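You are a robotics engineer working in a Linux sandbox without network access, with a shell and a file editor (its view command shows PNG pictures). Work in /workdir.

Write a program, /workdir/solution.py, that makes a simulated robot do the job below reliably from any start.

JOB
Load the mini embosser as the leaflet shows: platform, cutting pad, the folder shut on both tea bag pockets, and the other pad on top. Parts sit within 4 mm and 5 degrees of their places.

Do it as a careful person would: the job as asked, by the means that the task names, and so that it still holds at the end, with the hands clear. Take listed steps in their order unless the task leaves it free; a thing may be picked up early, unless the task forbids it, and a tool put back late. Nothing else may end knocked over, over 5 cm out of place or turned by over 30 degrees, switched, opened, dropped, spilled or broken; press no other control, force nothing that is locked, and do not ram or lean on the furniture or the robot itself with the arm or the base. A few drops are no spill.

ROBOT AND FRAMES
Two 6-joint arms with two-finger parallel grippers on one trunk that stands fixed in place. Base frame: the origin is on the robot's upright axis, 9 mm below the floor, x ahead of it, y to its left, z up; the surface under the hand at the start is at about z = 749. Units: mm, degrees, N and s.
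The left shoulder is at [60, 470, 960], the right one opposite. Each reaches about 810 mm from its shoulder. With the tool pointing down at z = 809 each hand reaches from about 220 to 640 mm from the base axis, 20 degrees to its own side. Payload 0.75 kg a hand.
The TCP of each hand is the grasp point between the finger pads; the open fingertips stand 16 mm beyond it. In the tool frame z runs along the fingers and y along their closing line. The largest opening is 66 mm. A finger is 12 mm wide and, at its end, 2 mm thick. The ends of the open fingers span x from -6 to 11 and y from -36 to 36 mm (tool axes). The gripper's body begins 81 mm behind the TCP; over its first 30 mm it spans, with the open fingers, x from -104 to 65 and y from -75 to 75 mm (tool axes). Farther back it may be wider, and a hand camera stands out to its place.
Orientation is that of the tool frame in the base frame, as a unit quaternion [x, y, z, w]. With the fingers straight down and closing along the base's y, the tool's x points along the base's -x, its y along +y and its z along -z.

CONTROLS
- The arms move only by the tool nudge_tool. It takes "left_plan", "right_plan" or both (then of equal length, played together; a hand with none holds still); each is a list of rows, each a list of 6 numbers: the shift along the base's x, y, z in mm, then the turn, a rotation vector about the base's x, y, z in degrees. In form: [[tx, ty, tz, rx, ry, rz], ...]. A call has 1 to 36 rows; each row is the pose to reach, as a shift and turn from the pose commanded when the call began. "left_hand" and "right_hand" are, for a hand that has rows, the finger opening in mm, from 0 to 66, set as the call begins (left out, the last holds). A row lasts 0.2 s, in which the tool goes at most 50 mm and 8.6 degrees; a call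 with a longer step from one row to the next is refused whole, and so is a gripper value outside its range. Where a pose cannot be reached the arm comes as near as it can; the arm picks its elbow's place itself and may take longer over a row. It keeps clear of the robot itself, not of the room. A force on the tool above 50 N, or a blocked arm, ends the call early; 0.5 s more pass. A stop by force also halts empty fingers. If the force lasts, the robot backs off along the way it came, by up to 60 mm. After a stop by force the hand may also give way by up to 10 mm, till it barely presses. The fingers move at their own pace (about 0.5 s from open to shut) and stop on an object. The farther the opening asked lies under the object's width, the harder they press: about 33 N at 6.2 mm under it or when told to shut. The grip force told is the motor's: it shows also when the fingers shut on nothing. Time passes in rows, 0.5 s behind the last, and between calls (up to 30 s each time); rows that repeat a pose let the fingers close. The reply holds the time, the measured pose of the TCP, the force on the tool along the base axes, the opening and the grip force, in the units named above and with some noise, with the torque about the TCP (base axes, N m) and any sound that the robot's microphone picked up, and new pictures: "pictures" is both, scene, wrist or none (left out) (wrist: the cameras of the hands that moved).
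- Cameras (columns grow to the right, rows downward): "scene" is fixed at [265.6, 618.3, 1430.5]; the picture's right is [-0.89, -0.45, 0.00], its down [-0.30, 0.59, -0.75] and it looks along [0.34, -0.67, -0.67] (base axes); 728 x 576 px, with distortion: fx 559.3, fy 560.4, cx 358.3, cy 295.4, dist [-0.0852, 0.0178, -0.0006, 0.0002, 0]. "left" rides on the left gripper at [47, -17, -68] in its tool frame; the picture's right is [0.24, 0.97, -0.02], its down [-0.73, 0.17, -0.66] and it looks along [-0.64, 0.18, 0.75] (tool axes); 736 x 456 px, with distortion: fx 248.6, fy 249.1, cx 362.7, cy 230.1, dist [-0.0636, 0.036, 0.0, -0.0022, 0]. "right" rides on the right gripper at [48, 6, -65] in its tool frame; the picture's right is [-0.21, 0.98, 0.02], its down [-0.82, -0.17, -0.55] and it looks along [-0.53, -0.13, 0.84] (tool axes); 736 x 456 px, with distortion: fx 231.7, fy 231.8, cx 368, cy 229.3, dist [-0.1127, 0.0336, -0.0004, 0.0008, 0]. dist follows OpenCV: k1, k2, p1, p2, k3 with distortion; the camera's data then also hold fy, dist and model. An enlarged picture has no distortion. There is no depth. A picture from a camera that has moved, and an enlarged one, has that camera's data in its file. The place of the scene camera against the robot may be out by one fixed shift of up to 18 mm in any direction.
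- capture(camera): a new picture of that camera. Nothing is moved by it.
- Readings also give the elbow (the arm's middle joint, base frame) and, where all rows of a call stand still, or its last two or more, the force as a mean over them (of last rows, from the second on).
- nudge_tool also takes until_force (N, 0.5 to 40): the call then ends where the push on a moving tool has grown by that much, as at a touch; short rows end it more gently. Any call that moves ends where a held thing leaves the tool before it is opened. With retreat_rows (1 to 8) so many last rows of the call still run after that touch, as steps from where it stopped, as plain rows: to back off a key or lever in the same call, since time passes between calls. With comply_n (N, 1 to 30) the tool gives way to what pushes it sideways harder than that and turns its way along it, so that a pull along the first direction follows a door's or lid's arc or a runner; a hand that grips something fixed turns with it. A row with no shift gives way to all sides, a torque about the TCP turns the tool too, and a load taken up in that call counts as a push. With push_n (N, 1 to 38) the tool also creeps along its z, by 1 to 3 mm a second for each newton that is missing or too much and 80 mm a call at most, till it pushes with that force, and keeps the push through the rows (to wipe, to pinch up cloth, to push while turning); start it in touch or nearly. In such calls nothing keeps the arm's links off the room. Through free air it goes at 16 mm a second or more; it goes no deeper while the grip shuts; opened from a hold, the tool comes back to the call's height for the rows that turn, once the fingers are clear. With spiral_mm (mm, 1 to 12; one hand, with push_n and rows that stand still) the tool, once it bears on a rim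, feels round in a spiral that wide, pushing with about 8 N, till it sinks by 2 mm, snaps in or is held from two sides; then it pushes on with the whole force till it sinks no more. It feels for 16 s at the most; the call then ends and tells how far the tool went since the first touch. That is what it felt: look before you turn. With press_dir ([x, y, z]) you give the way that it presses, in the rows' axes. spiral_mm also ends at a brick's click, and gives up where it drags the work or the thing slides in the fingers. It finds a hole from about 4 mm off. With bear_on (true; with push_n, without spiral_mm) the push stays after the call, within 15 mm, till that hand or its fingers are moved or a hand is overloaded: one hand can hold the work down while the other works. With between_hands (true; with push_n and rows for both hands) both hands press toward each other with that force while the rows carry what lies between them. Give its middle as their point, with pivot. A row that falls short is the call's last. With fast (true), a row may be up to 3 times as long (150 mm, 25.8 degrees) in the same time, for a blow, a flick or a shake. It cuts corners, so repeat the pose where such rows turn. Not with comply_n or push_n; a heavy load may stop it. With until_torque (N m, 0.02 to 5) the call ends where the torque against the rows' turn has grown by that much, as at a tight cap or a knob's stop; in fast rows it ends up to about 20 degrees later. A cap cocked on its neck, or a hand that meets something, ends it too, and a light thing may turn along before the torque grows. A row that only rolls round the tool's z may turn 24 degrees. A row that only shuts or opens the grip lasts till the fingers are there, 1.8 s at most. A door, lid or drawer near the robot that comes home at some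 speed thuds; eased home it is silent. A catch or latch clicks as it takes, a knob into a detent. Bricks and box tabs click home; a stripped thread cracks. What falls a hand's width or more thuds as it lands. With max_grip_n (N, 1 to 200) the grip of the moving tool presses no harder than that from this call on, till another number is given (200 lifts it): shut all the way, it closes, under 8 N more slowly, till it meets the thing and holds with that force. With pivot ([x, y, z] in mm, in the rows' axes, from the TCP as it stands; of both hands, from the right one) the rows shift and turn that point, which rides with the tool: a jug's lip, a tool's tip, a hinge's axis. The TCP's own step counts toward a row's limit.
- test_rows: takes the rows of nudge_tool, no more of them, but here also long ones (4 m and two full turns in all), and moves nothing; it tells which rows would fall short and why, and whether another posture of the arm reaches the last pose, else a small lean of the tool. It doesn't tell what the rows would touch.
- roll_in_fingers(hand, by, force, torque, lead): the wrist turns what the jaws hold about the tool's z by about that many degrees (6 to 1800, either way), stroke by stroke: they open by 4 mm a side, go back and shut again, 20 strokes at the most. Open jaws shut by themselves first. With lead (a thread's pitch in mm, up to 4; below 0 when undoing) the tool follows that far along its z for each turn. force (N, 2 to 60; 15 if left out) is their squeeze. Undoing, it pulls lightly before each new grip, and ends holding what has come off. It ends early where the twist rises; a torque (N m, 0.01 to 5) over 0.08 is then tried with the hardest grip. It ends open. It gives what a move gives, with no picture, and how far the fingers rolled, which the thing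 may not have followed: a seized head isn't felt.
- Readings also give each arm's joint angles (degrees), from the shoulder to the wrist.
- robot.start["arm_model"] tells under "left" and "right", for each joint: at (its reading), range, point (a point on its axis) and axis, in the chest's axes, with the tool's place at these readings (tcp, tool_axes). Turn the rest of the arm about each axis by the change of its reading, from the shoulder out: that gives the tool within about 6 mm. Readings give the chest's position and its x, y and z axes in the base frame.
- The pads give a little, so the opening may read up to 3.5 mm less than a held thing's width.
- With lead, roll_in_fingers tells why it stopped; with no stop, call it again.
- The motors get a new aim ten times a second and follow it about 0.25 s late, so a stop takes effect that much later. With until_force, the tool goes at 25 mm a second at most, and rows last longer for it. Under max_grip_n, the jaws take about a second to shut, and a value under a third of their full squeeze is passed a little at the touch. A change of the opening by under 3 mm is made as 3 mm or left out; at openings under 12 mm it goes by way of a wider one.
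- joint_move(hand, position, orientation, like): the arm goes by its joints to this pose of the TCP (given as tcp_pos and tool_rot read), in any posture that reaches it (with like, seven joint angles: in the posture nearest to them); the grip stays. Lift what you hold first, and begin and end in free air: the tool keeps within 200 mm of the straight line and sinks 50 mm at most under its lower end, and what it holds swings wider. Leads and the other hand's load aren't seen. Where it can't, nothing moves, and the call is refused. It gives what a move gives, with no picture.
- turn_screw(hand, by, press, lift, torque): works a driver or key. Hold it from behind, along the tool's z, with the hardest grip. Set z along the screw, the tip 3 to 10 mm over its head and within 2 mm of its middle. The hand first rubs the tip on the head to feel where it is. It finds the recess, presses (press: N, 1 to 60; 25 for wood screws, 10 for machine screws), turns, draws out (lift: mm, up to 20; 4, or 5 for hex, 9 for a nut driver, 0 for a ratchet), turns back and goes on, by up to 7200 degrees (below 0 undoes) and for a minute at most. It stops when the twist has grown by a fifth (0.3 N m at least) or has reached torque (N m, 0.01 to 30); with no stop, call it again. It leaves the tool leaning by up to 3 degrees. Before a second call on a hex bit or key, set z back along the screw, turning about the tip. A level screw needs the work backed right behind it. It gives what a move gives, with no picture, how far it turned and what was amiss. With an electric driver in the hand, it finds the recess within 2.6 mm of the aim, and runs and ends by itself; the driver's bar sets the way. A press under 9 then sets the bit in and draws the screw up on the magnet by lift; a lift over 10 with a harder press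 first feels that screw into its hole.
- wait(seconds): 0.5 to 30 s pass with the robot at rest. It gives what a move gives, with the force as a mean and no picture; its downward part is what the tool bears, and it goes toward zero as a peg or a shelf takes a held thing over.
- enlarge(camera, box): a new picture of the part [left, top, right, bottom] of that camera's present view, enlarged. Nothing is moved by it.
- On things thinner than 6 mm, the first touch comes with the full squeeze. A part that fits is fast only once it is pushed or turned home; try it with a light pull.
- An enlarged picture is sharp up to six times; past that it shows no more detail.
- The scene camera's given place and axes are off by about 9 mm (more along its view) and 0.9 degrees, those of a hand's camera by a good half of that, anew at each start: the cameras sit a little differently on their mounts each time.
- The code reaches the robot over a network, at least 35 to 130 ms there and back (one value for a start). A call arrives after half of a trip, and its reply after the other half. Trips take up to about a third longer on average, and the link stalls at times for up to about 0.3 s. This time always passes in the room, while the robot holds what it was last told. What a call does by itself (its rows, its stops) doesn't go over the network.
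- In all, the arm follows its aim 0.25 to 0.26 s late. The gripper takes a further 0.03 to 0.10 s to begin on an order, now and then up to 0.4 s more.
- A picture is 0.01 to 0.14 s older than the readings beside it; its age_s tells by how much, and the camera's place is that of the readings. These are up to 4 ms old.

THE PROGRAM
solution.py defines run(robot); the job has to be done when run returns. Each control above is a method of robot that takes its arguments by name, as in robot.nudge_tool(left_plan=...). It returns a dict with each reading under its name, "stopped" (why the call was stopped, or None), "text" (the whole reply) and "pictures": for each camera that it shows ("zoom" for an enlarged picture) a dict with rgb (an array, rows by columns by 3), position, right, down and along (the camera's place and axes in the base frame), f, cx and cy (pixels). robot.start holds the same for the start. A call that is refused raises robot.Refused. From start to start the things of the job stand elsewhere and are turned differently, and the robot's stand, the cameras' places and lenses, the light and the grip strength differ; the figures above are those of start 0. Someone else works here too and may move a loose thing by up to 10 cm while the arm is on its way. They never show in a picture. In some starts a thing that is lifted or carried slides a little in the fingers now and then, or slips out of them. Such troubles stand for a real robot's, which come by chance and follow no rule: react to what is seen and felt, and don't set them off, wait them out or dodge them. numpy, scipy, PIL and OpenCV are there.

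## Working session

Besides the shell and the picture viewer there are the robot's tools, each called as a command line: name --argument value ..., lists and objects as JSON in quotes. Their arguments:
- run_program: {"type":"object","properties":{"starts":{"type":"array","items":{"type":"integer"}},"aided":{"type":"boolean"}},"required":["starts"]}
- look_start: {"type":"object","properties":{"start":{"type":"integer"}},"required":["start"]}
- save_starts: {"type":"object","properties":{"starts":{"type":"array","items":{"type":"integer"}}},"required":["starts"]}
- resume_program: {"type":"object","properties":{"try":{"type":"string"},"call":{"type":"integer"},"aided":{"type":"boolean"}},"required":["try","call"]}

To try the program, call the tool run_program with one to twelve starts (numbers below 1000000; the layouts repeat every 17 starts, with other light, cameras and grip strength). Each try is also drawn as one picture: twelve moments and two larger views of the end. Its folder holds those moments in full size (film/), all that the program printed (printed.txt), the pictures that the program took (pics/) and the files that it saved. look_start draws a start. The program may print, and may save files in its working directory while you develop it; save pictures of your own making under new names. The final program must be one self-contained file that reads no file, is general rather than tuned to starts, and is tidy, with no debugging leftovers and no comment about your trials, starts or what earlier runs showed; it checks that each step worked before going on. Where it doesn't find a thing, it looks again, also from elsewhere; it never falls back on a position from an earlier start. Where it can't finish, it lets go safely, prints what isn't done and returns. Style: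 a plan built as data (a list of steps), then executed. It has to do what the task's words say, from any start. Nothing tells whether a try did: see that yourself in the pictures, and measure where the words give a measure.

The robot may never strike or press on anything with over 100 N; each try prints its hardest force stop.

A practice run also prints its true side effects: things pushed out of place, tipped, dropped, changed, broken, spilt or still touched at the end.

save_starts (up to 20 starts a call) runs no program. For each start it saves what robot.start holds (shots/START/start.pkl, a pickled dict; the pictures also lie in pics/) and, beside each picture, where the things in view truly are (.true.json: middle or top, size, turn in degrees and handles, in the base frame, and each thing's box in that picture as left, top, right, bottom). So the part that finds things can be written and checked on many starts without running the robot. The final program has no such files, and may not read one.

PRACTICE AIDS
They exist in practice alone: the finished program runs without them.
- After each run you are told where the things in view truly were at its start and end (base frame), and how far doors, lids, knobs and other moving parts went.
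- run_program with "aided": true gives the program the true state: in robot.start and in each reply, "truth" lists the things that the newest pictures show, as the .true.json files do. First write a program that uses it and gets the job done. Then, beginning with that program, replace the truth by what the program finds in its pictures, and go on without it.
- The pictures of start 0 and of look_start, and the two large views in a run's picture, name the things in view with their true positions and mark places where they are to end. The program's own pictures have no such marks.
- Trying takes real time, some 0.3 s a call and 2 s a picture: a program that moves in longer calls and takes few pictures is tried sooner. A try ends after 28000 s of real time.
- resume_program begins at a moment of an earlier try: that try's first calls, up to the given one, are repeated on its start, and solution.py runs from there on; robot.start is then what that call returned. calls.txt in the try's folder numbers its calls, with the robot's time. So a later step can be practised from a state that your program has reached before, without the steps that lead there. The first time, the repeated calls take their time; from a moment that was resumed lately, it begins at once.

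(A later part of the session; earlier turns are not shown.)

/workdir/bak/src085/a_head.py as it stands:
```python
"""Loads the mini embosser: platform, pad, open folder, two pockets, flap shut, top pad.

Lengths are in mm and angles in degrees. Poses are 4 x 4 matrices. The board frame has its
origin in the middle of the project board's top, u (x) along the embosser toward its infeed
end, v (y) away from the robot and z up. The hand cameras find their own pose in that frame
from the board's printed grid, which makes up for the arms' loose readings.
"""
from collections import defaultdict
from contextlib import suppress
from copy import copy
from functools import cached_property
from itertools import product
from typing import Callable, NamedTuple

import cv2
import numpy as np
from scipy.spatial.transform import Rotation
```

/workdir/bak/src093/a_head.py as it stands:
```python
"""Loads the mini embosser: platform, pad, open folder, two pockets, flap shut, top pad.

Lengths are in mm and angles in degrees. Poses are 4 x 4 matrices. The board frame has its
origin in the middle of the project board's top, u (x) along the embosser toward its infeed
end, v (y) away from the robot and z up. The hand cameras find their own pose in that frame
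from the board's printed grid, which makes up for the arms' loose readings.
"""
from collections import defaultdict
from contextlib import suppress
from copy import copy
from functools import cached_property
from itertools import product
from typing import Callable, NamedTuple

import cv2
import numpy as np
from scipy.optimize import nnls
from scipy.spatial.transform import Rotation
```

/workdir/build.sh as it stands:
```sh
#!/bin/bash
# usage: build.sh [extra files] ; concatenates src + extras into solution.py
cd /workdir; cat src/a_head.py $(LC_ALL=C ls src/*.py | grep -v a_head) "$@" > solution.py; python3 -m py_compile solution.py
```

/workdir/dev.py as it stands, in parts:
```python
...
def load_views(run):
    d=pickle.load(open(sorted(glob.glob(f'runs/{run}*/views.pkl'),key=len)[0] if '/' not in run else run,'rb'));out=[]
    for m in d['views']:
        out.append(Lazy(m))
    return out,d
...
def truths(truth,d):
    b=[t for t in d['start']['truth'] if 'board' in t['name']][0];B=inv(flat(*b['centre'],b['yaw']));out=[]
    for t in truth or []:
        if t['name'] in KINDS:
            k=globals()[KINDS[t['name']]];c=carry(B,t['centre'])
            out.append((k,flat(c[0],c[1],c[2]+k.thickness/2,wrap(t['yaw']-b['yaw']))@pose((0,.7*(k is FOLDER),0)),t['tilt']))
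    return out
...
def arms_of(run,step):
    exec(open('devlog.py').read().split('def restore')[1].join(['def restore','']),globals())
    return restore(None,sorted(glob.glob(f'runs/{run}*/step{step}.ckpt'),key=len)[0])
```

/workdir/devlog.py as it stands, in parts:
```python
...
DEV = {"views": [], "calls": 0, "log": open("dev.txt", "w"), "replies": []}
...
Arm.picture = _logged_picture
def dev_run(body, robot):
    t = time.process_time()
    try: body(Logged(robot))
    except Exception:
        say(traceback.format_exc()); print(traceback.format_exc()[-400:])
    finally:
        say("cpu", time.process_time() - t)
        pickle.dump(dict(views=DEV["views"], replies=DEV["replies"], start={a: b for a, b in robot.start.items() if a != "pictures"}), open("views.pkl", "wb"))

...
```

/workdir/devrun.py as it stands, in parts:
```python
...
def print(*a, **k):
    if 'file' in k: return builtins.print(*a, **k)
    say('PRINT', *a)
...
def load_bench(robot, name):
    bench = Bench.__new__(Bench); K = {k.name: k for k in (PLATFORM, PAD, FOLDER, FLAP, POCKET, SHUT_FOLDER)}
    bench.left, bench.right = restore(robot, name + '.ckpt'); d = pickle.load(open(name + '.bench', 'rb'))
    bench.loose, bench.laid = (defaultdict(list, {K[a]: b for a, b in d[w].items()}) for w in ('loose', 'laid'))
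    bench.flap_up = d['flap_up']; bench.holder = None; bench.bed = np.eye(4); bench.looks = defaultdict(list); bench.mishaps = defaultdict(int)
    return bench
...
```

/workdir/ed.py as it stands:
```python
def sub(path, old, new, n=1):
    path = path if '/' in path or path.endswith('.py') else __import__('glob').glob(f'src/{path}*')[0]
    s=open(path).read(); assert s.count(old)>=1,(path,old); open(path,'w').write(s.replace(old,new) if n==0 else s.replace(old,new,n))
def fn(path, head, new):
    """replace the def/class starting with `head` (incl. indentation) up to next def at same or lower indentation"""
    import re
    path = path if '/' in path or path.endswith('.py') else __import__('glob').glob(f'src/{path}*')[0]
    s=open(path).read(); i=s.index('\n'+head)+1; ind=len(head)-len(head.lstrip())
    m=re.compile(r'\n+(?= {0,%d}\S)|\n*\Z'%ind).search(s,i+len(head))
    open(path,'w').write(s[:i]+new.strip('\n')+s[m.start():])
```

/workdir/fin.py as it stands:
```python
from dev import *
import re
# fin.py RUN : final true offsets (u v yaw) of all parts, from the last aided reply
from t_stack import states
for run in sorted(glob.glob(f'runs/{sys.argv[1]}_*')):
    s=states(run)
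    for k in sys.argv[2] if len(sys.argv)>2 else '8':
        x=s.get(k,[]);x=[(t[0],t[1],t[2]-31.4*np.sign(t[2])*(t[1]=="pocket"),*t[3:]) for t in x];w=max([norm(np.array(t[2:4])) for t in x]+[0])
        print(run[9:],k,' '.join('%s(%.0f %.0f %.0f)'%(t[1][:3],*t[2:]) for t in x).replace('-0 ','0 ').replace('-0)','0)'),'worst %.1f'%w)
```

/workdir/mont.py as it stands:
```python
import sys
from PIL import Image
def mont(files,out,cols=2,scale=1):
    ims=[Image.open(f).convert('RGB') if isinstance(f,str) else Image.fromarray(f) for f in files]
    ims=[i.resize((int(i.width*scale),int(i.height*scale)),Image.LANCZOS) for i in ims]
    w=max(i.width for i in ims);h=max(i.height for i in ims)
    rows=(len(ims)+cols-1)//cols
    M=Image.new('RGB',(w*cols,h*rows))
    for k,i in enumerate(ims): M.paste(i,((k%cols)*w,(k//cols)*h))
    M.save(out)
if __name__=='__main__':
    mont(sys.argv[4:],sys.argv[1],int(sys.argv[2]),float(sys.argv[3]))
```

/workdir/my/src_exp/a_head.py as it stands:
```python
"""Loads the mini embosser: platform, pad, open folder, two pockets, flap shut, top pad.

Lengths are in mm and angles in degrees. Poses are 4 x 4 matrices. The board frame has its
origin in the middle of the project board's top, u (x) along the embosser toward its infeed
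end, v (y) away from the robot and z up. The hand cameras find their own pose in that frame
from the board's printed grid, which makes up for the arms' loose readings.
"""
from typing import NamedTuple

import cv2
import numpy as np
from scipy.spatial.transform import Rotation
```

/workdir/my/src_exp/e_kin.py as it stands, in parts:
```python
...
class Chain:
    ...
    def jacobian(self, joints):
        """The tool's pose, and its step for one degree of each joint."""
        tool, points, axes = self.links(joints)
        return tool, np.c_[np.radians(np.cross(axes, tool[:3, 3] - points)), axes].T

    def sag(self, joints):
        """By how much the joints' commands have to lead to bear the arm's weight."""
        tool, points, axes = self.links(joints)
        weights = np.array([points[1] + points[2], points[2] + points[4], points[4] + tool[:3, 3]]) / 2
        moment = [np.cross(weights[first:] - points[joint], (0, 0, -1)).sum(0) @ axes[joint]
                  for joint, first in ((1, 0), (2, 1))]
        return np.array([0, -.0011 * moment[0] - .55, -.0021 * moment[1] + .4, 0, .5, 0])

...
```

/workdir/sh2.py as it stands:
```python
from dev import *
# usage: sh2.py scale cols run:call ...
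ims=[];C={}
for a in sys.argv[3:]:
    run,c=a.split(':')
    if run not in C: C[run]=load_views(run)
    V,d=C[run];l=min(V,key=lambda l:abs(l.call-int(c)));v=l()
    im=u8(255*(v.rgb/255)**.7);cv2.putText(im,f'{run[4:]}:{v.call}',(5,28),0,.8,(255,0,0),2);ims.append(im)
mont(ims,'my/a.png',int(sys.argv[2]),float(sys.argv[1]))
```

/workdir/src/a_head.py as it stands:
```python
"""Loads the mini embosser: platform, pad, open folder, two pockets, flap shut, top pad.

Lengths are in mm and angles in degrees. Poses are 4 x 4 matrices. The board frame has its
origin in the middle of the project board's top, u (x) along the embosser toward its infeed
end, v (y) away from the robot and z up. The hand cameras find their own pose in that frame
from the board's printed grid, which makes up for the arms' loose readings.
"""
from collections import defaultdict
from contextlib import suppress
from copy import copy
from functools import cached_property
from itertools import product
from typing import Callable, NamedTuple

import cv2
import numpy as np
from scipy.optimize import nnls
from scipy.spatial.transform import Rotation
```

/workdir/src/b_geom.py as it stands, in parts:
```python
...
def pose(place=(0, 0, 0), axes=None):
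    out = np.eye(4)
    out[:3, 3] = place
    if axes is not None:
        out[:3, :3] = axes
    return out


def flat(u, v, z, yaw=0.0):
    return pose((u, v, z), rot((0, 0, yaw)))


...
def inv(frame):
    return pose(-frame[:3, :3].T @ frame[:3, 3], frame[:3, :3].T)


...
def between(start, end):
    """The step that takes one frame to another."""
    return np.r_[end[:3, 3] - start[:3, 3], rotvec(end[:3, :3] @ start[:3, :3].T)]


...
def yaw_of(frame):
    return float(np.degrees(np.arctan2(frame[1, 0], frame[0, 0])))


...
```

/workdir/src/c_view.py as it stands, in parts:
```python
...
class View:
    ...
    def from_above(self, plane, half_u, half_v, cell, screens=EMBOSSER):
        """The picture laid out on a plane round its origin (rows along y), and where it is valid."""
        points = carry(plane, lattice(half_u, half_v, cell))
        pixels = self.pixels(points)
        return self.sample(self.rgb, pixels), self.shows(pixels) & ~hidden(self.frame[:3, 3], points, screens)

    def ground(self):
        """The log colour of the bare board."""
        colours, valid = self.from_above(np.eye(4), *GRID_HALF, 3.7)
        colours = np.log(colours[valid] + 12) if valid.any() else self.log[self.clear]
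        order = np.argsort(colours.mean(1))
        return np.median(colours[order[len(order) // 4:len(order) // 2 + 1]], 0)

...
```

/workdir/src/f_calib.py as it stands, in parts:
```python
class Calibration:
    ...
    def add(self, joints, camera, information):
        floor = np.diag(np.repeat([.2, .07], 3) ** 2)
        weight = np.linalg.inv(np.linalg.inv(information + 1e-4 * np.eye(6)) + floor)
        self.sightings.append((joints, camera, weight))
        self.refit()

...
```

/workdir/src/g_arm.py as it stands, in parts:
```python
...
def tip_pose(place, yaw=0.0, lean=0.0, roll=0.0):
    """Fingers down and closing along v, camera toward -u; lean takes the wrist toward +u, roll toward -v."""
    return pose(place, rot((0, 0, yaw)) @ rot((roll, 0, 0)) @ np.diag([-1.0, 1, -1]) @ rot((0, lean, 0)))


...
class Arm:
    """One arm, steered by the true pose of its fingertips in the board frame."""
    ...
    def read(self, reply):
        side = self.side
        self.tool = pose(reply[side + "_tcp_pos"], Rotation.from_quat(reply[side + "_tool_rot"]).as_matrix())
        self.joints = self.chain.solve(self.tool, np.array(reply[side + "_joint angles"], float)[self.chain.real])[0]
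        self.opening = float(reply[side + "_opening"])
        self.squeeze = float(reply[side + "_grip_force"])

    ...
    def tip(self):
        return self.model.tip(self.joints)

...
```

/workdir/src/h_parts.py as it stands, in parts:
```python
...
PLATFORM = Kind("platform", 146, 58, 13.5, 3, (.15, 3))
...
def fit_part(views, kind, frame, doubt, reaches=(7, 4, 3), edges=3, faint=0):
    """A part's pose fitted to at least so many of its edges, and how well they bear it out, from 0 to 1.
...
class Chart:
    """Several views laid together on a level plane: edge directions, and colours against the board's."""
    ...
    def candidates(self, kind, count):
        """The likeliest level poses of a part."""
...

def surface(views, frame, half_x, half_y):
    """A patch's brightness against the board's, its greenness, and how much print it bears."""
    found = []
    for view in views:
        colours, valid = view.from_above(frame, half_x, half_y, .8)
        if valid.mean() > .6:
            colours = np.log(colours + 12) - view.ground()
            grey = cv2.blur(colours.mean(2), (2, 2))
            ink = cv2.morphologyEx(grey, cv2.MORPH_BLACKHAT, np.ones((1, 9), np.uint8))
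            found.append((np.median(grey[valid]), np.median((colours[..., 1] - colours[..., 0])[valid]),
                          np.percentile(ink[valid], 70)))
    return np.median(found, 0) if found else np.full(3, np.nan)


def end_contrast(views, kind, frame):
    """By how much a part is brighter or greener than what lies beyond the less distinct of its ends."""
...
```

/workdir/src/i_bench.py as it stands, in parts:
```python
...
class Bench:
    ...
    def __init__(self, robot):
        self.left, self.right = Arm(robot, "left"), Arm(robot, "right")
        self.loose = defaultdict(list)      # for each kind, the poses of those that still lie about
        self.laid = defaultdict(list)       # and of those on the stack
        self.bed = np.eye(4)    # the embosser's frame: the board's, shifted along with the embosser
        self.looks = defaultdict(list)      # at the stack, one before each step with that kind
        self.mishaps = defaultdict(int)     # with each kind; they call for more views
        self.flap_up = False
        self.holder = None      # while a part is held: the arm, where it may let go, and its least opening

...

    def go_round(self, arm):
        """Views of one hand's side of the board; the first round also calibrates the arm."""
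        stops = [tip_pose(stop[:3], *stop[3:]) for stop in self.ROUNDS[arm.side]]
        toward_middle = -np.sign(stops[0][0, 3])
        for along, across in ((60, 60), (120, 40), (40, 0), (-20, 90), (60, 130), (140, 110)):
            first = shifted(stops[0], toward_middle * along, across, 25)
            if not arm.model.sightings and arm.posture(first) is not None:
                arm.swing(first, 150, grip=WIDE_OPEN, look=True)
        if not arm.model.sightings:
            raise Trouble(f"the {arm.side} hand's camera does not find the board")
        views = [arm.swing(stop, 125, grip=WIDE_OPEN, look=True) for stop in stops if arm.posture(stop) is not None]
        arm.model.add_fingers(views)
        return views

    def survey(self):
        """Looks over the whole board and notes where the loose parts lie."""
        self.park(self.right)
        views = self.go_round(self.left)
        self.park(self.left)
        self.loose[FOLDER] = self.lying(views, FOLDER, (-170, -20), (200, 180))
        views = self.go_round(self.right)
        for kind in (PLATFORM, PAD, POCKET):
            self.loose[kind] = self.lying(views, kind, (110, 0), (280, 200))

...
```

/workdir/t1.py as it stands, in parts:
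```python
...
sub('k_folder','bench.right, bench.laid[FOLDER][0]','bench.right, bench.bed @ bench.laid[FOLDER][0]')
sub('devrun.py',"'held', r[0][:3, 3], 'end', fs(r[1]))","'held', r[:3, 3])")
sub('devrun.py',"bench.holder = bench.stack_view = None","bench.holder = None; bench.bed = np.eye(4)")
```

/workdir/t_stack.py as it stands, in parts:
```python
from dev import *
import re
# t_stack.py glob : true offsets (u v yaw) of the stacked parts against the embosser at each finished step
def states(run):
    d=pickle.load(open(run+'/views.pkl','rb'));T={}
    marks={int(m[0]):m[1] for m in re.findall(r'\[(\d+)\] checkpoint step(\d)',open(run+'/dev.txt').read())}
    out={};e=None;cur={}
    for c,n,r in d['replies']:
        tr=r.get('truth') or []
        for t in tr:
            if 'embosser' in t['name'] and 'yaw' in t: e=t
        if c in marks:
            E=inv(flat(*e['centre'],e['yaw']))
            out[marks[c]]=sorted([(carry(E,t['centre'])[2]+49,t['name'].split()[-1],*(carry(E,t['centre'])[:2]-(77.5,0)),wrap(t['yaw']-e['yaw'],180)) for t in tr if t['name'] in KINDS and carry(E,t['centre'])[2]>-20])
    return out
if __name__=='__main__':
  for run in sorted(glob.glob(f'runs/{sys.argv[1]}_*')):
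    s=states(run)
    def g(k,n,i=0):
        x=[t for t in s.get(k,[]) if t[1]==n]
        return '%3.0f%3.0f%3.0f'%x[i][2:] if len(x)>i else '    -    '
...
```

```bash
cd /workdir && cat > t_jt.py <<'E'
from dev import *
V,d=load_views(sys.argv[1])
L,R=arms_of(sys.argv[1],sys.argv[2]);a,b=map(int,sys.argv[3:5])
for c,n,r in d['replies']:
    if a<=c<=b and 'right_tcp_pos' in r:
        R.read(r);print(c,(R.tip[:3,3]-(15,75,0)).round(1),R.joints.round(2),r['right_force'])
E
python3 t_jt.py 093_start129 7 300 318
```

```text
300 [71.6  2.1 79.5] [24.   59.96 43.4  41.38 65.6  93.98] [5.2, 2.9, 4.1]
301 [73.6 -0.2 74.2] [23.81 60.42 43.44 41.49 66.18 93.63] [-20.0, -8.3, 2.6]
302 [73.8  1.5 50. ] [23.52 66.8  35.16 40.87 70.35 97.37] [-25.0, -10.4, 2.9]
303 [72.   1.2 52.9] [23.55 67.08 34.22 41.15 71.07 97.81] [0.2, 0.5, -5.8]
304 [67.3 -0.8 51.1] [24.   67.69 33.36 41.13 71.32 98.27] [-23.6, -11.7, 3.1]
305 [71.6  1.4 51.1] [23.58 66.99 34.83 41.39 70.43 97.52] [20.5, 9.4, -5.6]
306 [80.2  1.2 75.2] [22.85 63.59 36.89 40.92 71.87 97.67] [26.6, 12.0, -5.1]
307 [ 79.9  -9.1 115.8] [23.23 56.46 43.16 40.65 71.87 98.77] [22.9, 10.5, -4.1]
308 [39.7 -1.2 89. ] [28.39 51.83 59.66 46.73 46.12 78.24] [5.3, 2.1, 3.5]
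309 [39.8 -2.2 84.9] [28.63 51.82 60.22 46.18 45.32 78.82] [20.4, 10.4, -4.7]
310 [42.7 -0.1 86.2] [28.34 51.78 60.   45.91 45.53 79.12] [2.8, 1.9, -6.1]
311 [41.2  2.4 64.9] [28.02 56.27 54.78 44.8  48.77 82.29] [-19.5, -9.4, 4.3]
312 [41.3  2.5 64.6] [27.8  56.36 55.03 46.04 48.77 81.65] [-2.3, -0.9, 5.7]
313 [40.1 -2.2 57.9] [28.22 56.47 55.66 45.25 48.53 81.9 ] [3.9, 1.9, 3.3]
314 [41.8 -0.2 56.1] [28.03 57.02 54.77 44.74 49.   82.22] [-12.2, -5.6, 3.4]
315 [39.8  2.  62.3] [28.05 56.74 54.51 45.32 48.83 82.23] [13.2, 7.3, -6.1]
316 [40.3  5.5 61.4] [27.83 57.66 52.88 45.06 49.53 82.3 ] [-20.4, -10.0, 3.3]
317 [40.6  2.1 62. ] [27.93 56.93 54.09 45.11 49.35 82.33] [21.8, 10.6, -5.4]
318 [49.1  2.2 87.5] [27.24 53.54 55.62 43.78 50.83 83.11] [20.2, 11.6, -4.6]
```

```bash
cd /workdir && cat >> devlog.py <<'E'
E
python3 - <<'E'
from ed import *
sub('devlog.py','def dev_run(','''DEV["moves"] = []
_follow, _learn = Arm.follow, Arm.learn
def _logged_follow(self, path, grip, look):
    DEV["path"] = path
    return _follow(self, path, grip, look)
def _logged_learn(self, heading, start, rows):
    DEV["moves"].append(dict(call=DEV["calls"], side=self.side, start=start, path=np.array(DEV["path"]), got=self.joints, command=self.command, sag=self.chain.sag(self.joints),
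        heading=heading.copy(), was=self.heading.copy(), servo=self.servo.copy(), rows=rows, miss=between(self.model.tip(DEV["path"][-1]), self.tip), tip=self.tip))
    _learn(self, heading, start, rows)
Arm.follow, Arm.learn = _logged_follow, _logged_learn
def dev_run(''')
sub('devlog.py','''        pickle.dump(dict(views=''','''        pickle.dump(DEV["moves"], open("moves.pkl", "wb"))
        pickle.dump(dict(views=''')
E
python3 sh2.py .9 2 093_start118:16 093_start118:17 093_start118:18 093_start118:15
```

```text
(no output)
```

View /workdir/my/a.png

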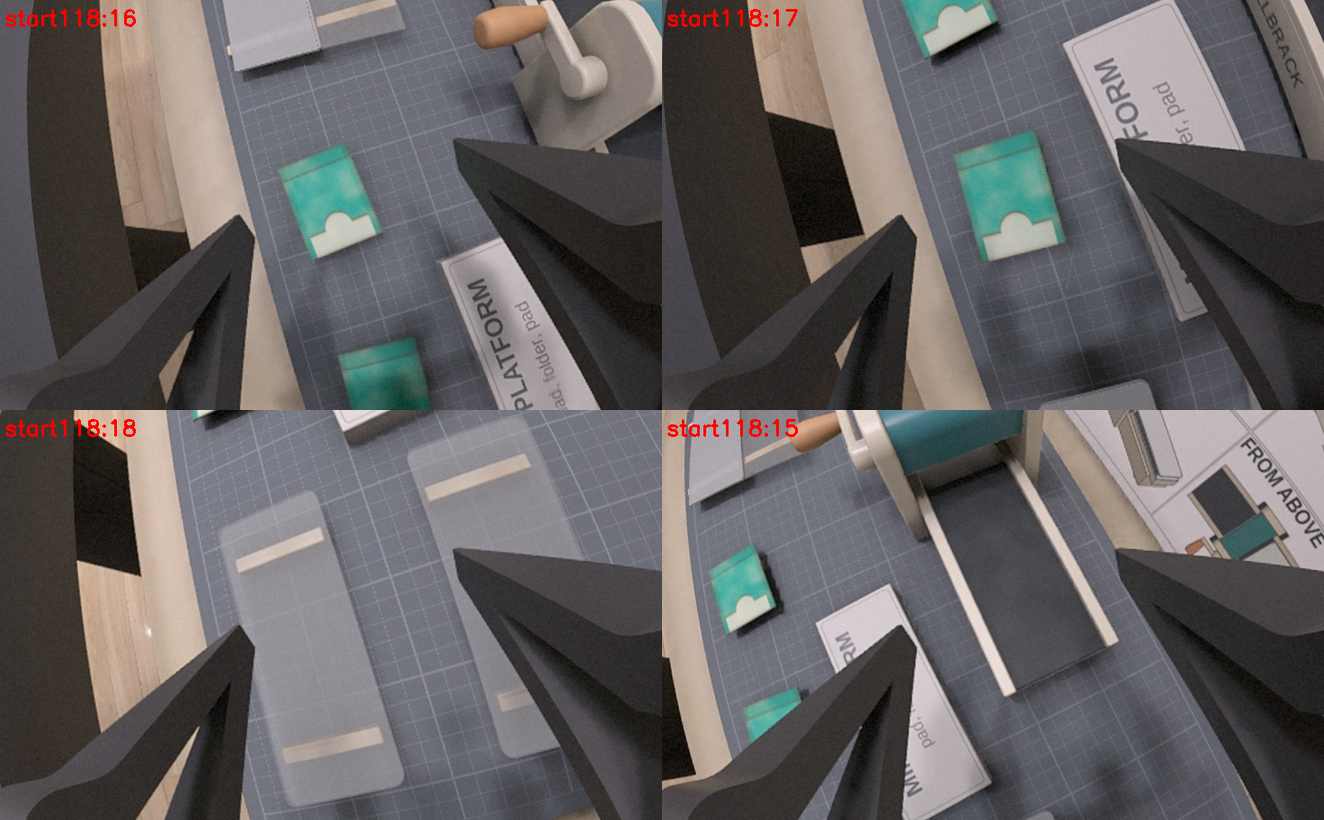

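```bash
cd /workdir && cat > t_118.py <<'E'
from dev import *
V,d=load_views('093_start118');views=[l() for l in V if l.side=='right' and 11<=l.call<=18]
print([v.call for v in views]);K=PLATFORM
T=[t for t in truths(d['start']['truth'],d) if t[0] is K][0][1];print(T[:3,3],yaw_of(T))
for g in list(Chart(views,(110,0,13.5),(280,200)).candidates(K,4))+[T]:
    f,s=fit_part(views,K,g,(4,4,5,0,0,4,1),(9,5,3),3)
    ways=(f,f@flat(0,0,0,180))
    print(g[:2,3],round(yaw_of(g)),f[:3,3],round(s,2),end_contrast(views,K,f),surface(views,f,69,25),[surface(views, way @ pose((0, 15.5, 0)), 54, 4)[2] for way in ways])
for v in views: print(v.call,[surface([v], way @ pose((0, 15.5, 0)), 54, 4) for way in ways])
E
python3 t_118.py
```

```text
[11, 12, 13, 15, 16, 17, 18]
[ 48.   -26.    13.75] -176.0
[220.   4.] 0 [219.91   3.12  13.01] 0.58 0.2950226 [ 0.37 -0.04  0.01] [np.float32(0.011477083), np.float32(0.012187653)]
[ 48. -26.] 6 [ 48.25 -25.96  13.  ] 0.88 0.80435216 [nan nan nan] [np.float64(nan), np.float32(0.33606702)]
[ 220. -100.] 0 [220.07 -99.34  13.8 ] 0.74 0.27437854 [ 0.24 -0.03  0.01] [np.float32(0.010984361), np.float32(0.012974322)]
[248.   4.] 0 [247.26   2.89  11.93] 0.61 0.07696295 [ 0.37 -0.03  0.01] [np.float32(0.01026088), np.float32(0.011083649)]
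[ 48. -26.] -176 [ 48.26 -25.96  13.  ] 0.88 0.80447894 [nan nan nan] [np.float32(0.33490035), np.float64(nan)]
11 [array([nan, nan, nan]), array([nan, nan, nan])]
12 [array([nan, nan, nan]), array([nan, nan, nan])]
13 [array([nan, nan, nan]), array([nan, nan, nan])]
15 [array([nan, nan, nan]), array([nan, nan, nan])]
16 [array([ 0.02, -0.07,  0.33], dtype=float32), array([nan, nan, nan])]
17 [array([nan, nan, nan]), array([nan, nan, nan])]
18 [array([nan, nan, nan]), array([nan, nan, nan])]
```

```bash
cd /workdir && python3 - <<'E'
from ed import *
fn('h_parts','def surface(','''def surface(views, frame, half_x, half_y):
    """A patch's brightness against the board's, its greenness, and how much print it bears, in the views that show it best."""
    patches, found = [view.from_above(frame, half_x, half_y, .8) for view in views], []
    enough = max(.3, *(.6 * valid.mean() for _, valid in patches))
    for view, (colours, valid) in zip(views, patches):
        if valid.mean() > enough:
            colours = np.log(colours + 12) - view.ground()
            grey = cv2.blur(colours.mean(2), (2, 2))
            ink = cv2.morphologyEx(grey, cv2.MORPH_BLACKHAT, np.ones((1, 9), np.uint8))
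            found.append((np.median(grey[valid]), np.median((colours[..., 1] - colours[..., 0])[valid]),
                          np.percentile(ink[valid], 70)))
    return np.median(found, 0) if found else np.full(3, np.nan)''')
sub('i_bench','''    def go_round(self, arm):
        """Views of one hand's side of the board; the first round also calibrates the arm."""
        stops = [tip_pose(stop[:3], *stop[3:]) for stop in self.ROUNDS[arm.side]]''','''    def go_round(self, arm, detour):
        """Views of one hand's side of the board; the first round also calibrates the arm."""
        stops = [tip_pose(np.add(stop[:3], detour), *stop[3:]) for stop in self.ROUNDS[arm.side]]''')
sub('i_bench','''        """Looks over the whole board and notes where the loose parts lie."""
''','''        """Looks over the whole board, each time from other places, and notes where the loose parts lie."""
        detour = next(self.detours)
''')
sub('i_bench','go_round(self.left)','go_round(self.left, detour)')
sub('i_bench','go_round(self.right)','go_round(self.right, detour)')
sub('i_bench','''        self.flap_up = False
''','''        self.detours = cycle(((0, 0, 0), (30, 55, 30), (-40, -25, 30)))
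        self.flap_up = False
''')
sub('a_head','from itertools import product','from itertools import cycle, product')
sub('devrun.py',"bench.holder = None;","bench.holder = None; bench.detours = cycle(((30, 55, 30), (-40, -25, 30), (0, 0, 0)));")
E
python3 t_118.py | head -7; cat t_search.py | head -30; sed -n 2,3p runs/093_start118/dev.txt | cut -c1-100; python3 - <<'E'
from dev import *
V,d=load_views('093_start118');print([(l.call,l.side[0]) for l in V][:30])
E
```

```text
[11, 12, 13, 15, 16, 17, 18]
[ 48.   -26.    13.75] -176.0
[220.   4.] 0 [219.91   3.12  13.01] 0.58 0.2950226 [ 0.37 -0.04  0.01] [np.float32(0.011477083), np.float32(0.012187653)]
[ 48. -26.] 6 [ 48.25 -25.96  13.  ] 0.88 0.80435216 [ 0.78 -0.08  0.01] [np.float32(0.0053862096), np.float32(0.2805887)]
[ 220. -100.] 0 [220.07 -99.34  13.8 ] 0.74 0.27437854 [ 0.24 -0.03  0.01] [np.float32(0.010984361), np.float32(0.012974322)]
[248.   4.] 0 [247.26   2.89  11.93] 0.61 0.07696295 [ 0.37 -0.03  0.01] [np.float32(0.01026088), np.float32(0.011083649)]
[ 48. -26.] -176 [ 48.26 -25.96  13.  ] 0.88 0.80447894 [ 0.77 -0.08  0.01] [np.float32(0.28067142), np.float32(0.0053608892)]
from dev import *
for run in sys.argv[1:]:
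    V,d=load_views(run);print(run)
    for side,kinds,mid,half in (('left',(FOLDER,),(-200,-50,13),(160,140)),('right',(PLATFORM,PAD,POCKET),(110,0,12),(270,200))):
        vs=[l() for l in V if l.side==side][1:7]
        if not vs: continue
        T=[t for v in vs[::-1] for t in truths(v.truth,d)]
        for k in kinds:
            t=time.time();F=search(vs,k,mid,half,4)
            for f in F:
                P=min([p for kk,p,_ in T if kk is k],key=lambda p:norm(p[:3,3]-f[:3,3]))
                print('  ',k.name,f[:3,3],between(P,f),round(fit_part(vs,k,f,np.zeros(7),(3,))[1],2),round(time.time()-t,1))
[47] CHECK platform None TRUE[ 48. -26.   7.] -176.0 t0   
[64] PRINT the platform on the embosser's bed: no platform is to be seen
[(1, 'l'), (2, 'l'), (3, 'l'), (4, 'l'), (5, 'l'), (7, 'l'), (8, 'l'), (10, 'r'), (11, 'r'), (12, 'r'), (13, 'r'), (15, 'r'), (16, 'r'), (17, 'r'), (18, 'r'), (19, 'l'), (22, 'r'), (24, 'l'), (25, 'l'), (26, 'l'), (27, 'l'), (29, 'l'), (30, 'l'), (32, 'r'), (33, 'r'), (34, 'r'), (36, 'r'), (37, 'r'), (38, 'r'), (39, 'r')]
```

```bash
cd /workdir; ./build.sh devlog.py devrun.py
```

```text
(no output)
```

run_program --starts '[118,129,146]' --aided true

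```text
start 118: the program ran to its end; ended at 501 s after 224 calls; force stops 0; side effects: none; picture: runs/094_start118/film.png
truly, at the start (base frame, mm): mini platform middle [385.0, -124.0, 761.0], turned 94.0 degrees; mini cutting pad middle [414.0, -296.0, 765.0], turned -91.0 degrees; mini embossing folder middle [298.0, 160.0, 767.0], turned -93.0 degrees; small tea bag pocket middle [301.0, -1.0, 764.0], turned -85.0 degrees; small tea bag pocket middle [301.0, -116.0, 764.0], turned -93.0 degrees; mini cutting pad middle [311.0, -296.0, 765.0], turned -89.0 degrees; mini crank middle [464.0, 16.0, 820.0], turned to -0.0 degrees (shut 0.0, open 360.0); mini folder flap middle [355.0, 157.0, 767.0], turned to 180.0 degrees (shut 0.0, open 180.0); grey project board middle [411.0, -76.0, 754.0], turned -90.0 degrees; mini embosser middle [486.0, -13.0, 803.0], turned -90.0 degrees; mini roller middle [486.0, 9.0, 773.0], turned to -0.0 degrees (shut 0.0, open 360.0); leaflet middle [701.0, -3.0, 874.0], turned -87.0 degrees
truly, at the end (base frame, mm): mini platform middle [485.0, -91.0, 791.0], turned -90.0 degrees; mini cutting pad middle [486.0, -89.0, 808.0], turned -90.0 degrees; mini embossing folder middle [486.0, -91.0, 801.0], turned -89.0 degrees; small tea bag pocket middle [486.0, -124.0, 803.0], turned -92.0 degrees; small tea bag pocket middle [486.0, -60.0, 803.0], turned -88.0 degrees; mini cutting pad middle [485.0, -90.0, 799.0], turned -90.0 degrees; mini folder flap middle [486.0, -91.0, 805.0], turned to -0.0 degrees (shut 0.0, open 180.0); grey project board middle [411.0, -76.0, 754.0], turned -90.0 degrees; mini crank middle [464.0, 16.0, 820.0], turned to -0.2 degrees (shut 0.0, open 360.0); mini embosser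 middle [486.0, -13.0, 803.0], turned -90.0 degrees; leaflet middle [701.0, -3.0, 874.0], turned -87.0 degrees
truly, parts that move: mini crank turns from 0 (shut) to 360 (open) degrees: -0 at the start, -0.2 to -0 on the way, -0.2 at the end; mini folder flap turns from 0 (shut) to 180 (open) degrees: 180 at the start, -0 to 180 on the way, -0 at the end; mini roller turns from 0 (shut) to 360 (open) degrees: -0 at the start, -0.2 to -0 on the way, -0.2 at the end

start 129: the program ran to its end; ended at 823 s after 343 calls; force stops 0; side effects: none; picture: runs/094_start129/film.png
truly, at the start (base frame, mm): mini platform middle [619.0, -229.0, 758.0], turned 84.0 degrees; mini cutting pad middle [526.0, -232.0, 763.0], turned -86.0 degrees; mini embossing folder middle [374.0, 211.0, 765.0], turned 86.0 degrees; small tea bag pocket middle [389.0, 53.0, 762.0], turned -80.0 degrees; small tea bag pocket middle [398.0, -62.0, 762.0], turned -88.0 degrees; mini cutting pad middle [423.0, -241.0, 763.0], turned -84.0 degrees; mini folder flap middle [317.0, 215.0, 765.0], turned to 180.0 degrees (shut 0.0, open 180.0); mini crank middle [551.0, 83.0, 818.0], turned to -0.0 degrees (shut 0.0, open 360.0); grey project board middle [505.0, -13.0, 751.0], turned -85.0 degrees; mini embosser middle [574.0, 55.0, 800.0], turned -85.0 degrees; mini roller middle [572.0, 78.0, 771.0], turned to -0.0 degrees (shut 0.0, open 360.0)
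truly, at the end (base frame, mm): mini platform middle [580.0, -22.0, 788.0], turned -85.0 degrees; mini cutting pad middle [581.0, -21.0, 796.0], turned -88.0 degrees; mini embossing folder middle [580.0, -21.0, 799.0], turned -84.0 degrees; small tea bag pocket middle [579.0, 13.0, 801.0], turned -81.0 degrees; small tea bag pocket middle [583.0, -53.0, 801.0], turned -83.0 degrees; mini cutting pad middle [581.0, -23.0, 805.0], turned -85.0 degrees; mini folder flap middle [580.0, -21.0, 803.0], turned to -0.0 degrees (shut 0.0, open 180.0); grey project board middle [505.0, -13.0, 751.0], turned -85.0 degrees; mini crank middle [551.0, 83.0, 818.0], turned to -0.4 degrees (shut 0.0, open 360.0); mini embosser middle [574.0, 56.0, 800.0], turned -85.0 degrees; mini roller middle [572.0, 78.0, 771.0], turned to -0.4 degrees (shut 0.0, open 360.0); leaflet middle [787.0, 131.0, 872.0], turned -89.0 degrees
truly, parts that move: mini folder flap turns from 0 (shut) to 180 (open) degrees: 180 at the start, -0 to 180 on the way, -0 at the end; mini crank turns from 0 (shut) to 360 (open) degrees: -0 at the start, -0.4 to -0 on the way, -0.4 at the end; mini roller turns from 0 (shut) to 360 (open) degrees: -0 at the start, -0.4 to -0 on the way, -0.4 at the end

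start 146: the program ran to its end; ended at 593 s after 271 calls; force stops 0; side effects: none; picture: runs/094_start146/film.png
truly, at the start (base frame, mm): mini platform middle [619.0, -230.0, 758.0], turned 84.0 degrees; mini cutting pad middle [526.0, -232.0, 763.0], turned -86.0 degrees; mini embossing folder middle [374.0, 210.0, 765.0], turned 86.0 degrees; small tea bag pocket middle [389.0, 52.0, 762.0], turned -80.0 degrees; small tea bag pocket middle [398.0, -62.0, 762.0], turned -88.0 degrees; mini cutting pad middle [423.0, -241.0, 763.0], turned -84.0 degrees; mini folder flap middle [317.0, 215.0, 765.0], turned to 180.0 degrees (shut 0.0, open 180.0); mini crank middle [551.0, 83.0, 818.0], turned to -0.0 degrees (shut 0.0, open 360.0); grey project board middle [505.0, -13.0, 751.0], turned -85.0 degrees; mini embosser middle [574.0, 55.0, 800.0], turned -85.0 degrees
truly, at the end (base frame, mm): mini platform middle [582.0, -23.0, 788.0], turned -85.0 degrees; mini cutting pad middle [580.0, -23.0, 805.0], turned -85.0 degrees; mini embossing folder middle [581.0, -22.0, 799.0], turned -85.0 degrees; small tea bag pocket middle [583.0, -51.0, 801.0], turned -83.0 degrees; small tea bag pocket middle [577.0, 11.0, 801.0], turned -86.0 degrees; mini cutting pad middle [581.0, -21.0, 796.0], turned -85.0 degrees; mini folder flap middle [581.0, -22.0, 803.0], turned to -0.0 degrees (shut 0.0, open 180.0); grey project board middle [505.0, -13.0, 751.0], turned -85.0 degrees; mini crank middle [551.0, 83.0, 818.0], turned to -0.3 degrees (shut 0.0, open 360.0); mini embosser middle [574.0, 55.0, 800.0], turned -85.0 degrees; mini roller middle [572.0, 78.0, 771.0], turned to -0.3 degrees (shut 0.0, open 360.0); leaflet middle [787.0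, 131.0, 872.0], turned -90.0 degrees
truly, parts that move: mini folder flap turns from 0 (shut) to 180 (open) degrees: 180 at the start, -0 to 180 on the way, -0 at the end; mini crank turns from 0 (shut) to 360 (open) degrees: -0 at the start, -0.3 to -0 on the way, -0.3 at the end; mini roller turns from 0 (shut) to 360 (open) degrees: -0 at the start, -0.3 to -0 on the way, -0.3 at the end
```

```bash
cd /workdir && python3 fin.py 094 8; grep -h "PRINT\|Traceback" runs/094*/dev.txt | cut -c1-150; cat > t_mv.py <<'E'
from dev import *
for p in sorted(glob.glob(f'runs/{sys.argv[1]}*/moves.pkl')):
    M=[m for m in pickle.load(open(p,'rb')) if m['side']=='right' and m['tip'][1,3]>40 and m['tip'][0,3]<110 and m['tip'][2,3]<100]
    for name,S in (('short',[m for m in M if m['rows']<=1]),('mid',[m for m in M if 1<m['rows']<=5]),('long',[m for m in M if m['rows']>5])):
        e=np.array([m['got']-m['path'][-1] for m in S]);t=np.array([m['miss'][:3] for m in S])
        print(p[9:17],name,len(S),np.sqrt((e**2).mean(0)),np.sqrt((t**2).mean(0)))
    print('   band',M[-1]['servo'][:,1])
E
python3 t_mv.py 094
```

```text
start118 8 pla(0 -1 0) pad(0 -1 0) fol(0 0 1) poc(1 0 2) poc(2 0 -2) pad(-2 0 0) worst 2.1
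start129 8 pla(1 -1 0) pad(0 0 -3) fol(0 -1 1) poc(-3 1 4) poc(0 -1 2) pad(2 0 0) worst 3.1
start146 8 pla(1 1 0) pad(-1 0 0) fol(0 0 0) poc(-2 -1 -1) poc(-3 0 2) pad(1 -1 0) worst 2.5
start118 short 13 [0.07 0.11 0.17 0.66 0.22 0.54] [0.41 0.95 0.98]
start118 mid 17 [0.13 0.25 0.37 0.79 0.21 0.75] [0.97 1.27 1.83]
start118 long 8 [0.12 0.24 0.34 0.47 0.31 0.51] [0.86 1.21 2.23]
   band [0.14 1.1  0.36 0.17 0.23 0.08]
start129 short 31 [0.08 0.29 0.5  0.31 0.41 0.31] [0.74 0.8  1.96]
start129 mid 47 [0.07 0.39 0.67 0.31 0.44 0.33] [0.76 1.2  3.03]
start129 long 21 [0.1  0.55 0.99 0.5  0.7  0.6 ] [1.16 1.3  3.05]
   band [0.15 1.12 0.26 0.1  0.21 0.08]
start146 short 20 [0.05 0.2  0.51 0.3  0.34 0.28] [0.6  0.75 1.41]
start146 mid 33 [0.07 0.28 0.49 0.37 0.31 0.42] [0.6  0.89 1.83]
start146 long 11 [0.09 0.27 0.72 0.38 0.52 0.53] [1.14 0.67 1.73]
   band [0.17 1.14 0.45 0.16 0.25 0.08]
```

```bash
cd /workdir; cat src/e_kin.py; cat > t_mv2.py <<'E'
from dev import *
from scipy.optimize import least_squares
for run in sys.argv[1:]:
    L,R=arms_of(run,8);ch=R.chain
    M=[m for m in pickle.load(open(f'runs/{run}/moves.pkl','rb')) if m['side']=='right']
    Ji=[np.linalg.inv(ch.jacobian(m['command'])[1]) for m in M]
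    lag=np.array([m['command']-m['got']-m['sag'] for m in M]);H=np.array([m['heading'] for m in M]);S=np.array([m['sag'] for m in M])
    mv=np.array([abs(m['got']-m['start']) for m in M])>.1
    def res(x):
        return (lag+np.array([J@x[:6] for J in Ji])-H*x[6:12]-x[12:18]-S*(0,x[18],x[19],0,0,0))*mv
    f=least_squares(lambda x:np.r_[res(x).ravel(),x[12:]*.3],np.zeros(20),loss='soft_l1',f_scale=.3);r=res(f.x)
    print(run,f.x[:6],f.x[6:12],f.x[12:]);print(' rms',r.std(0),'diff rms',np.diff(r,axis=0).std(0),'online',np.array([m['got']-m['path'][-1] for m in M]).std(0))
    near=np.array([m['tip'][1,3]>40 and m['tip'][0,3]<110 and m['tip'][2,3]<100 for m in M])
    print(' near rms',r[near].std(0),'online',np.array([m['got']-m['path'][-1] for m in M])[near].std(0))
    C=np.array([ch.jacobian(m['got'])[1]@e for m,e in zip(M,r)]);print(' cart near',C[near].std(0),'else',C[~near].std(0),'online near',np.array([m['miss'] for m in M])[near].std(0))
    print(np.corrcoef(r[near].T)[1:4])
E
python3 t_mv2.py 094_start118 094_start129 094_start146
```

```text
# ---------------------------------------------------------------- the arms' geometry

class Chain:
    """Kinematics of one arm's six real joints, in the base frame."""

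    def __init__(self, start, side):
        model = start["arm_model"][side]
        self.real = [i for i, (low, high) in enumerate(model["range"]) if high > low]
        chest = np.array(start["chest position"], float)
        self.at = np.array(model["at"], float)[self.real]
        self.limits = np.array(model["range"], float)[self.real]
        self.points = np.array(model["point"], float)[self.real] + chest
        self.axes = unit(np.array(model["axis"], float)[self.real])
        self.tool = pose(model["tcp"] + chest, Rotation.from_matrix(np.array(model["tool_axes"]).T).as_matrix())

    def links(self, joints):
        """The tool's pose, with a point on each joint's axis and the axes."""
        frame, points, axes = np.eye(4), [], []
        for point, axis, angle in zip(self.points, self.axes, joints - self.at):
            points.append(carry(frame, point))
            axes.append(frame[:3, :3] @ axis)
            turn = rot(axis * angle)
            frame = frame @ pose(point - turn @ point, turn)
        return frame @ self.tool, np.array(points), np.array(axes)

    def forward(self, joints):
        return self.links(joints)[0]

    def jacobian(self, joints):
        """The tool's pose, and its step for one degree of each joint."""
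        tool, points, axes = self.links(joints)
        return tool, np.c_[np.radians(np.cross(axes, tool[:3, 3] - points)), axes].T

    def sag(self, joints):
        """By how much the joints' commands have to lead to bear the arm's weight."""
        tool, points, axes = self.links(joints)
        weights = np.array([points[1] + points[2], points[2] + points[4], points[4] + tool[:3, 3]]) / 2
        moment = [np.cross(weights[first:] - points[joint], (0, 0, -1)).sum(0) @ axes[joint]
                  for joint, first in ((1, 0), (2, 1))]
        return np.array([0, -.0011 * moment[0] - .55, -.0021 * moment[1] + .4, 0, .5, 0])

    def solve(self, goal, joints):
        """Joint angles for a pose, starting from the given ones, and by how much they miss it."""
        scale = np.array([1, 1, 1, 3, 3, 3.0])
        for _ in range(40):
            tool, slope = self.jacobian(joints)
            miss, slope = between(tool, goal) * scale, slope * scale[:, None]
            if norm(miss) < .01:
                break
            step = np.linalg.solve(slope.T @ slope + .002 * np.eye(6), slope.T @ miss)
            joints = joints + step * min(1, 15 / np.abs(step).max())
        return joints, float(norm(miss))

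094_start118 [ 0.44 -0.85 -6.27 -0.05  0.24  0.1 ] [0.14 1.09 0.43 0.14 0.26 0.16] [-0.09  0.55 -0.12  0.16 -0.58 -0.27  0.26 -1.14]
 rms [0.12 0.16 0.2  0.48 0.21 0.49] diff rms [0.16 0.21 0.26 0.65 0.26 0.63] online [0.16 0.25 0.27 0.74 0.29 0.76]
 near rms [0.07 0.12 0.21 0.48 0.21 0.47] online [0.11 0.21 0.3  0.69 0.23 0.64]
 cart near [0.85 0.81 1.09 0.19 0.2  0.17] else [0.96 0.79 1.16 0.18 0.22 0.23] online near [0.8  1.12 1.69 0.21 0.25 0.19]
[[ 0.01  1.   -0.61 -0.14  0.1   0.17]
 [-0.15 -0.61  1.    0.36 -0.07 -0.43]
 [ 0.16 -0.14  0.36  1.   -0.09 -0.93]]
094_start129 [ 1.38  1.34 -5.08  0.07  0.14  0.18] [0.14 1.25 0.42 0.14 0.15 0.13] [ 0.    0.27 -0.33  0.19 -0.53 -0.07  0.07 -1.04]
 rms [0.08 0.31 0.56 0.29 0.39 0.34] diff rms [0.1  0.37 0.67 0.39 0.44 0.45] online [0.11 0.41 0.71 0.41 0.47 0.5 ]
 near rms [0.05 0.33 0.6  0.24 0.44 0.27] online [0.08 0.41 0.7  0.36 0.5  0.4 ]
 cart near [0.83 0.74 2.09 0.22 0.24 0.18] else [1.18 0.86 1.85 0.22 0.3  0.17] online near [0.85 1.1  2.7  0.32 0.23 0.2 ]
[[-0.06  1.   -0.86 -0.06  0.77 -0.15]
 [ 0.02 -0.86  1.    0.12 -0.87  0.05]
 [-0.22 -0.06  0.12  1.   -0.07 -0.72]]
094_start146 [ 0.56  1.   -4.51  0.16  0.1   0.09] [0.17 1.22 0.44 0.15 0.24 0.2 ] [ 0.02  0.2  -0.22  0.16 -0.51 -0.01  0.1  -0.86]
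 rms [0.06 0.18 0.34 0.27 0.28 0.29] diff rms [0.08 0.24 0.46 0.37 0.34 0.4 ] online [0.07 0.25 0.47 0.37 0.33 0.43]
 near rms [0.05 0.2  0.39 0.24 0.29 0.26] online [0.07 0.26 0.54 0.35 0.36 0.4 ]
 cart near [0.84 0.58 1.56 0.17 0.21 0.17] else [0.83 0.62 1.3  0.18 0.23 0.18] online near [0.7  0.81 1.69 0.22 0.2  0.22]
[[-0.36  1.   -0.77 -0.24  0.65  0.22]
 [ 0.3  -0.77  1.    0.41 -0.79 -0.35]
 [-0.2  -0.24  0.41  1.   -0.44 -0.8 ]]
```

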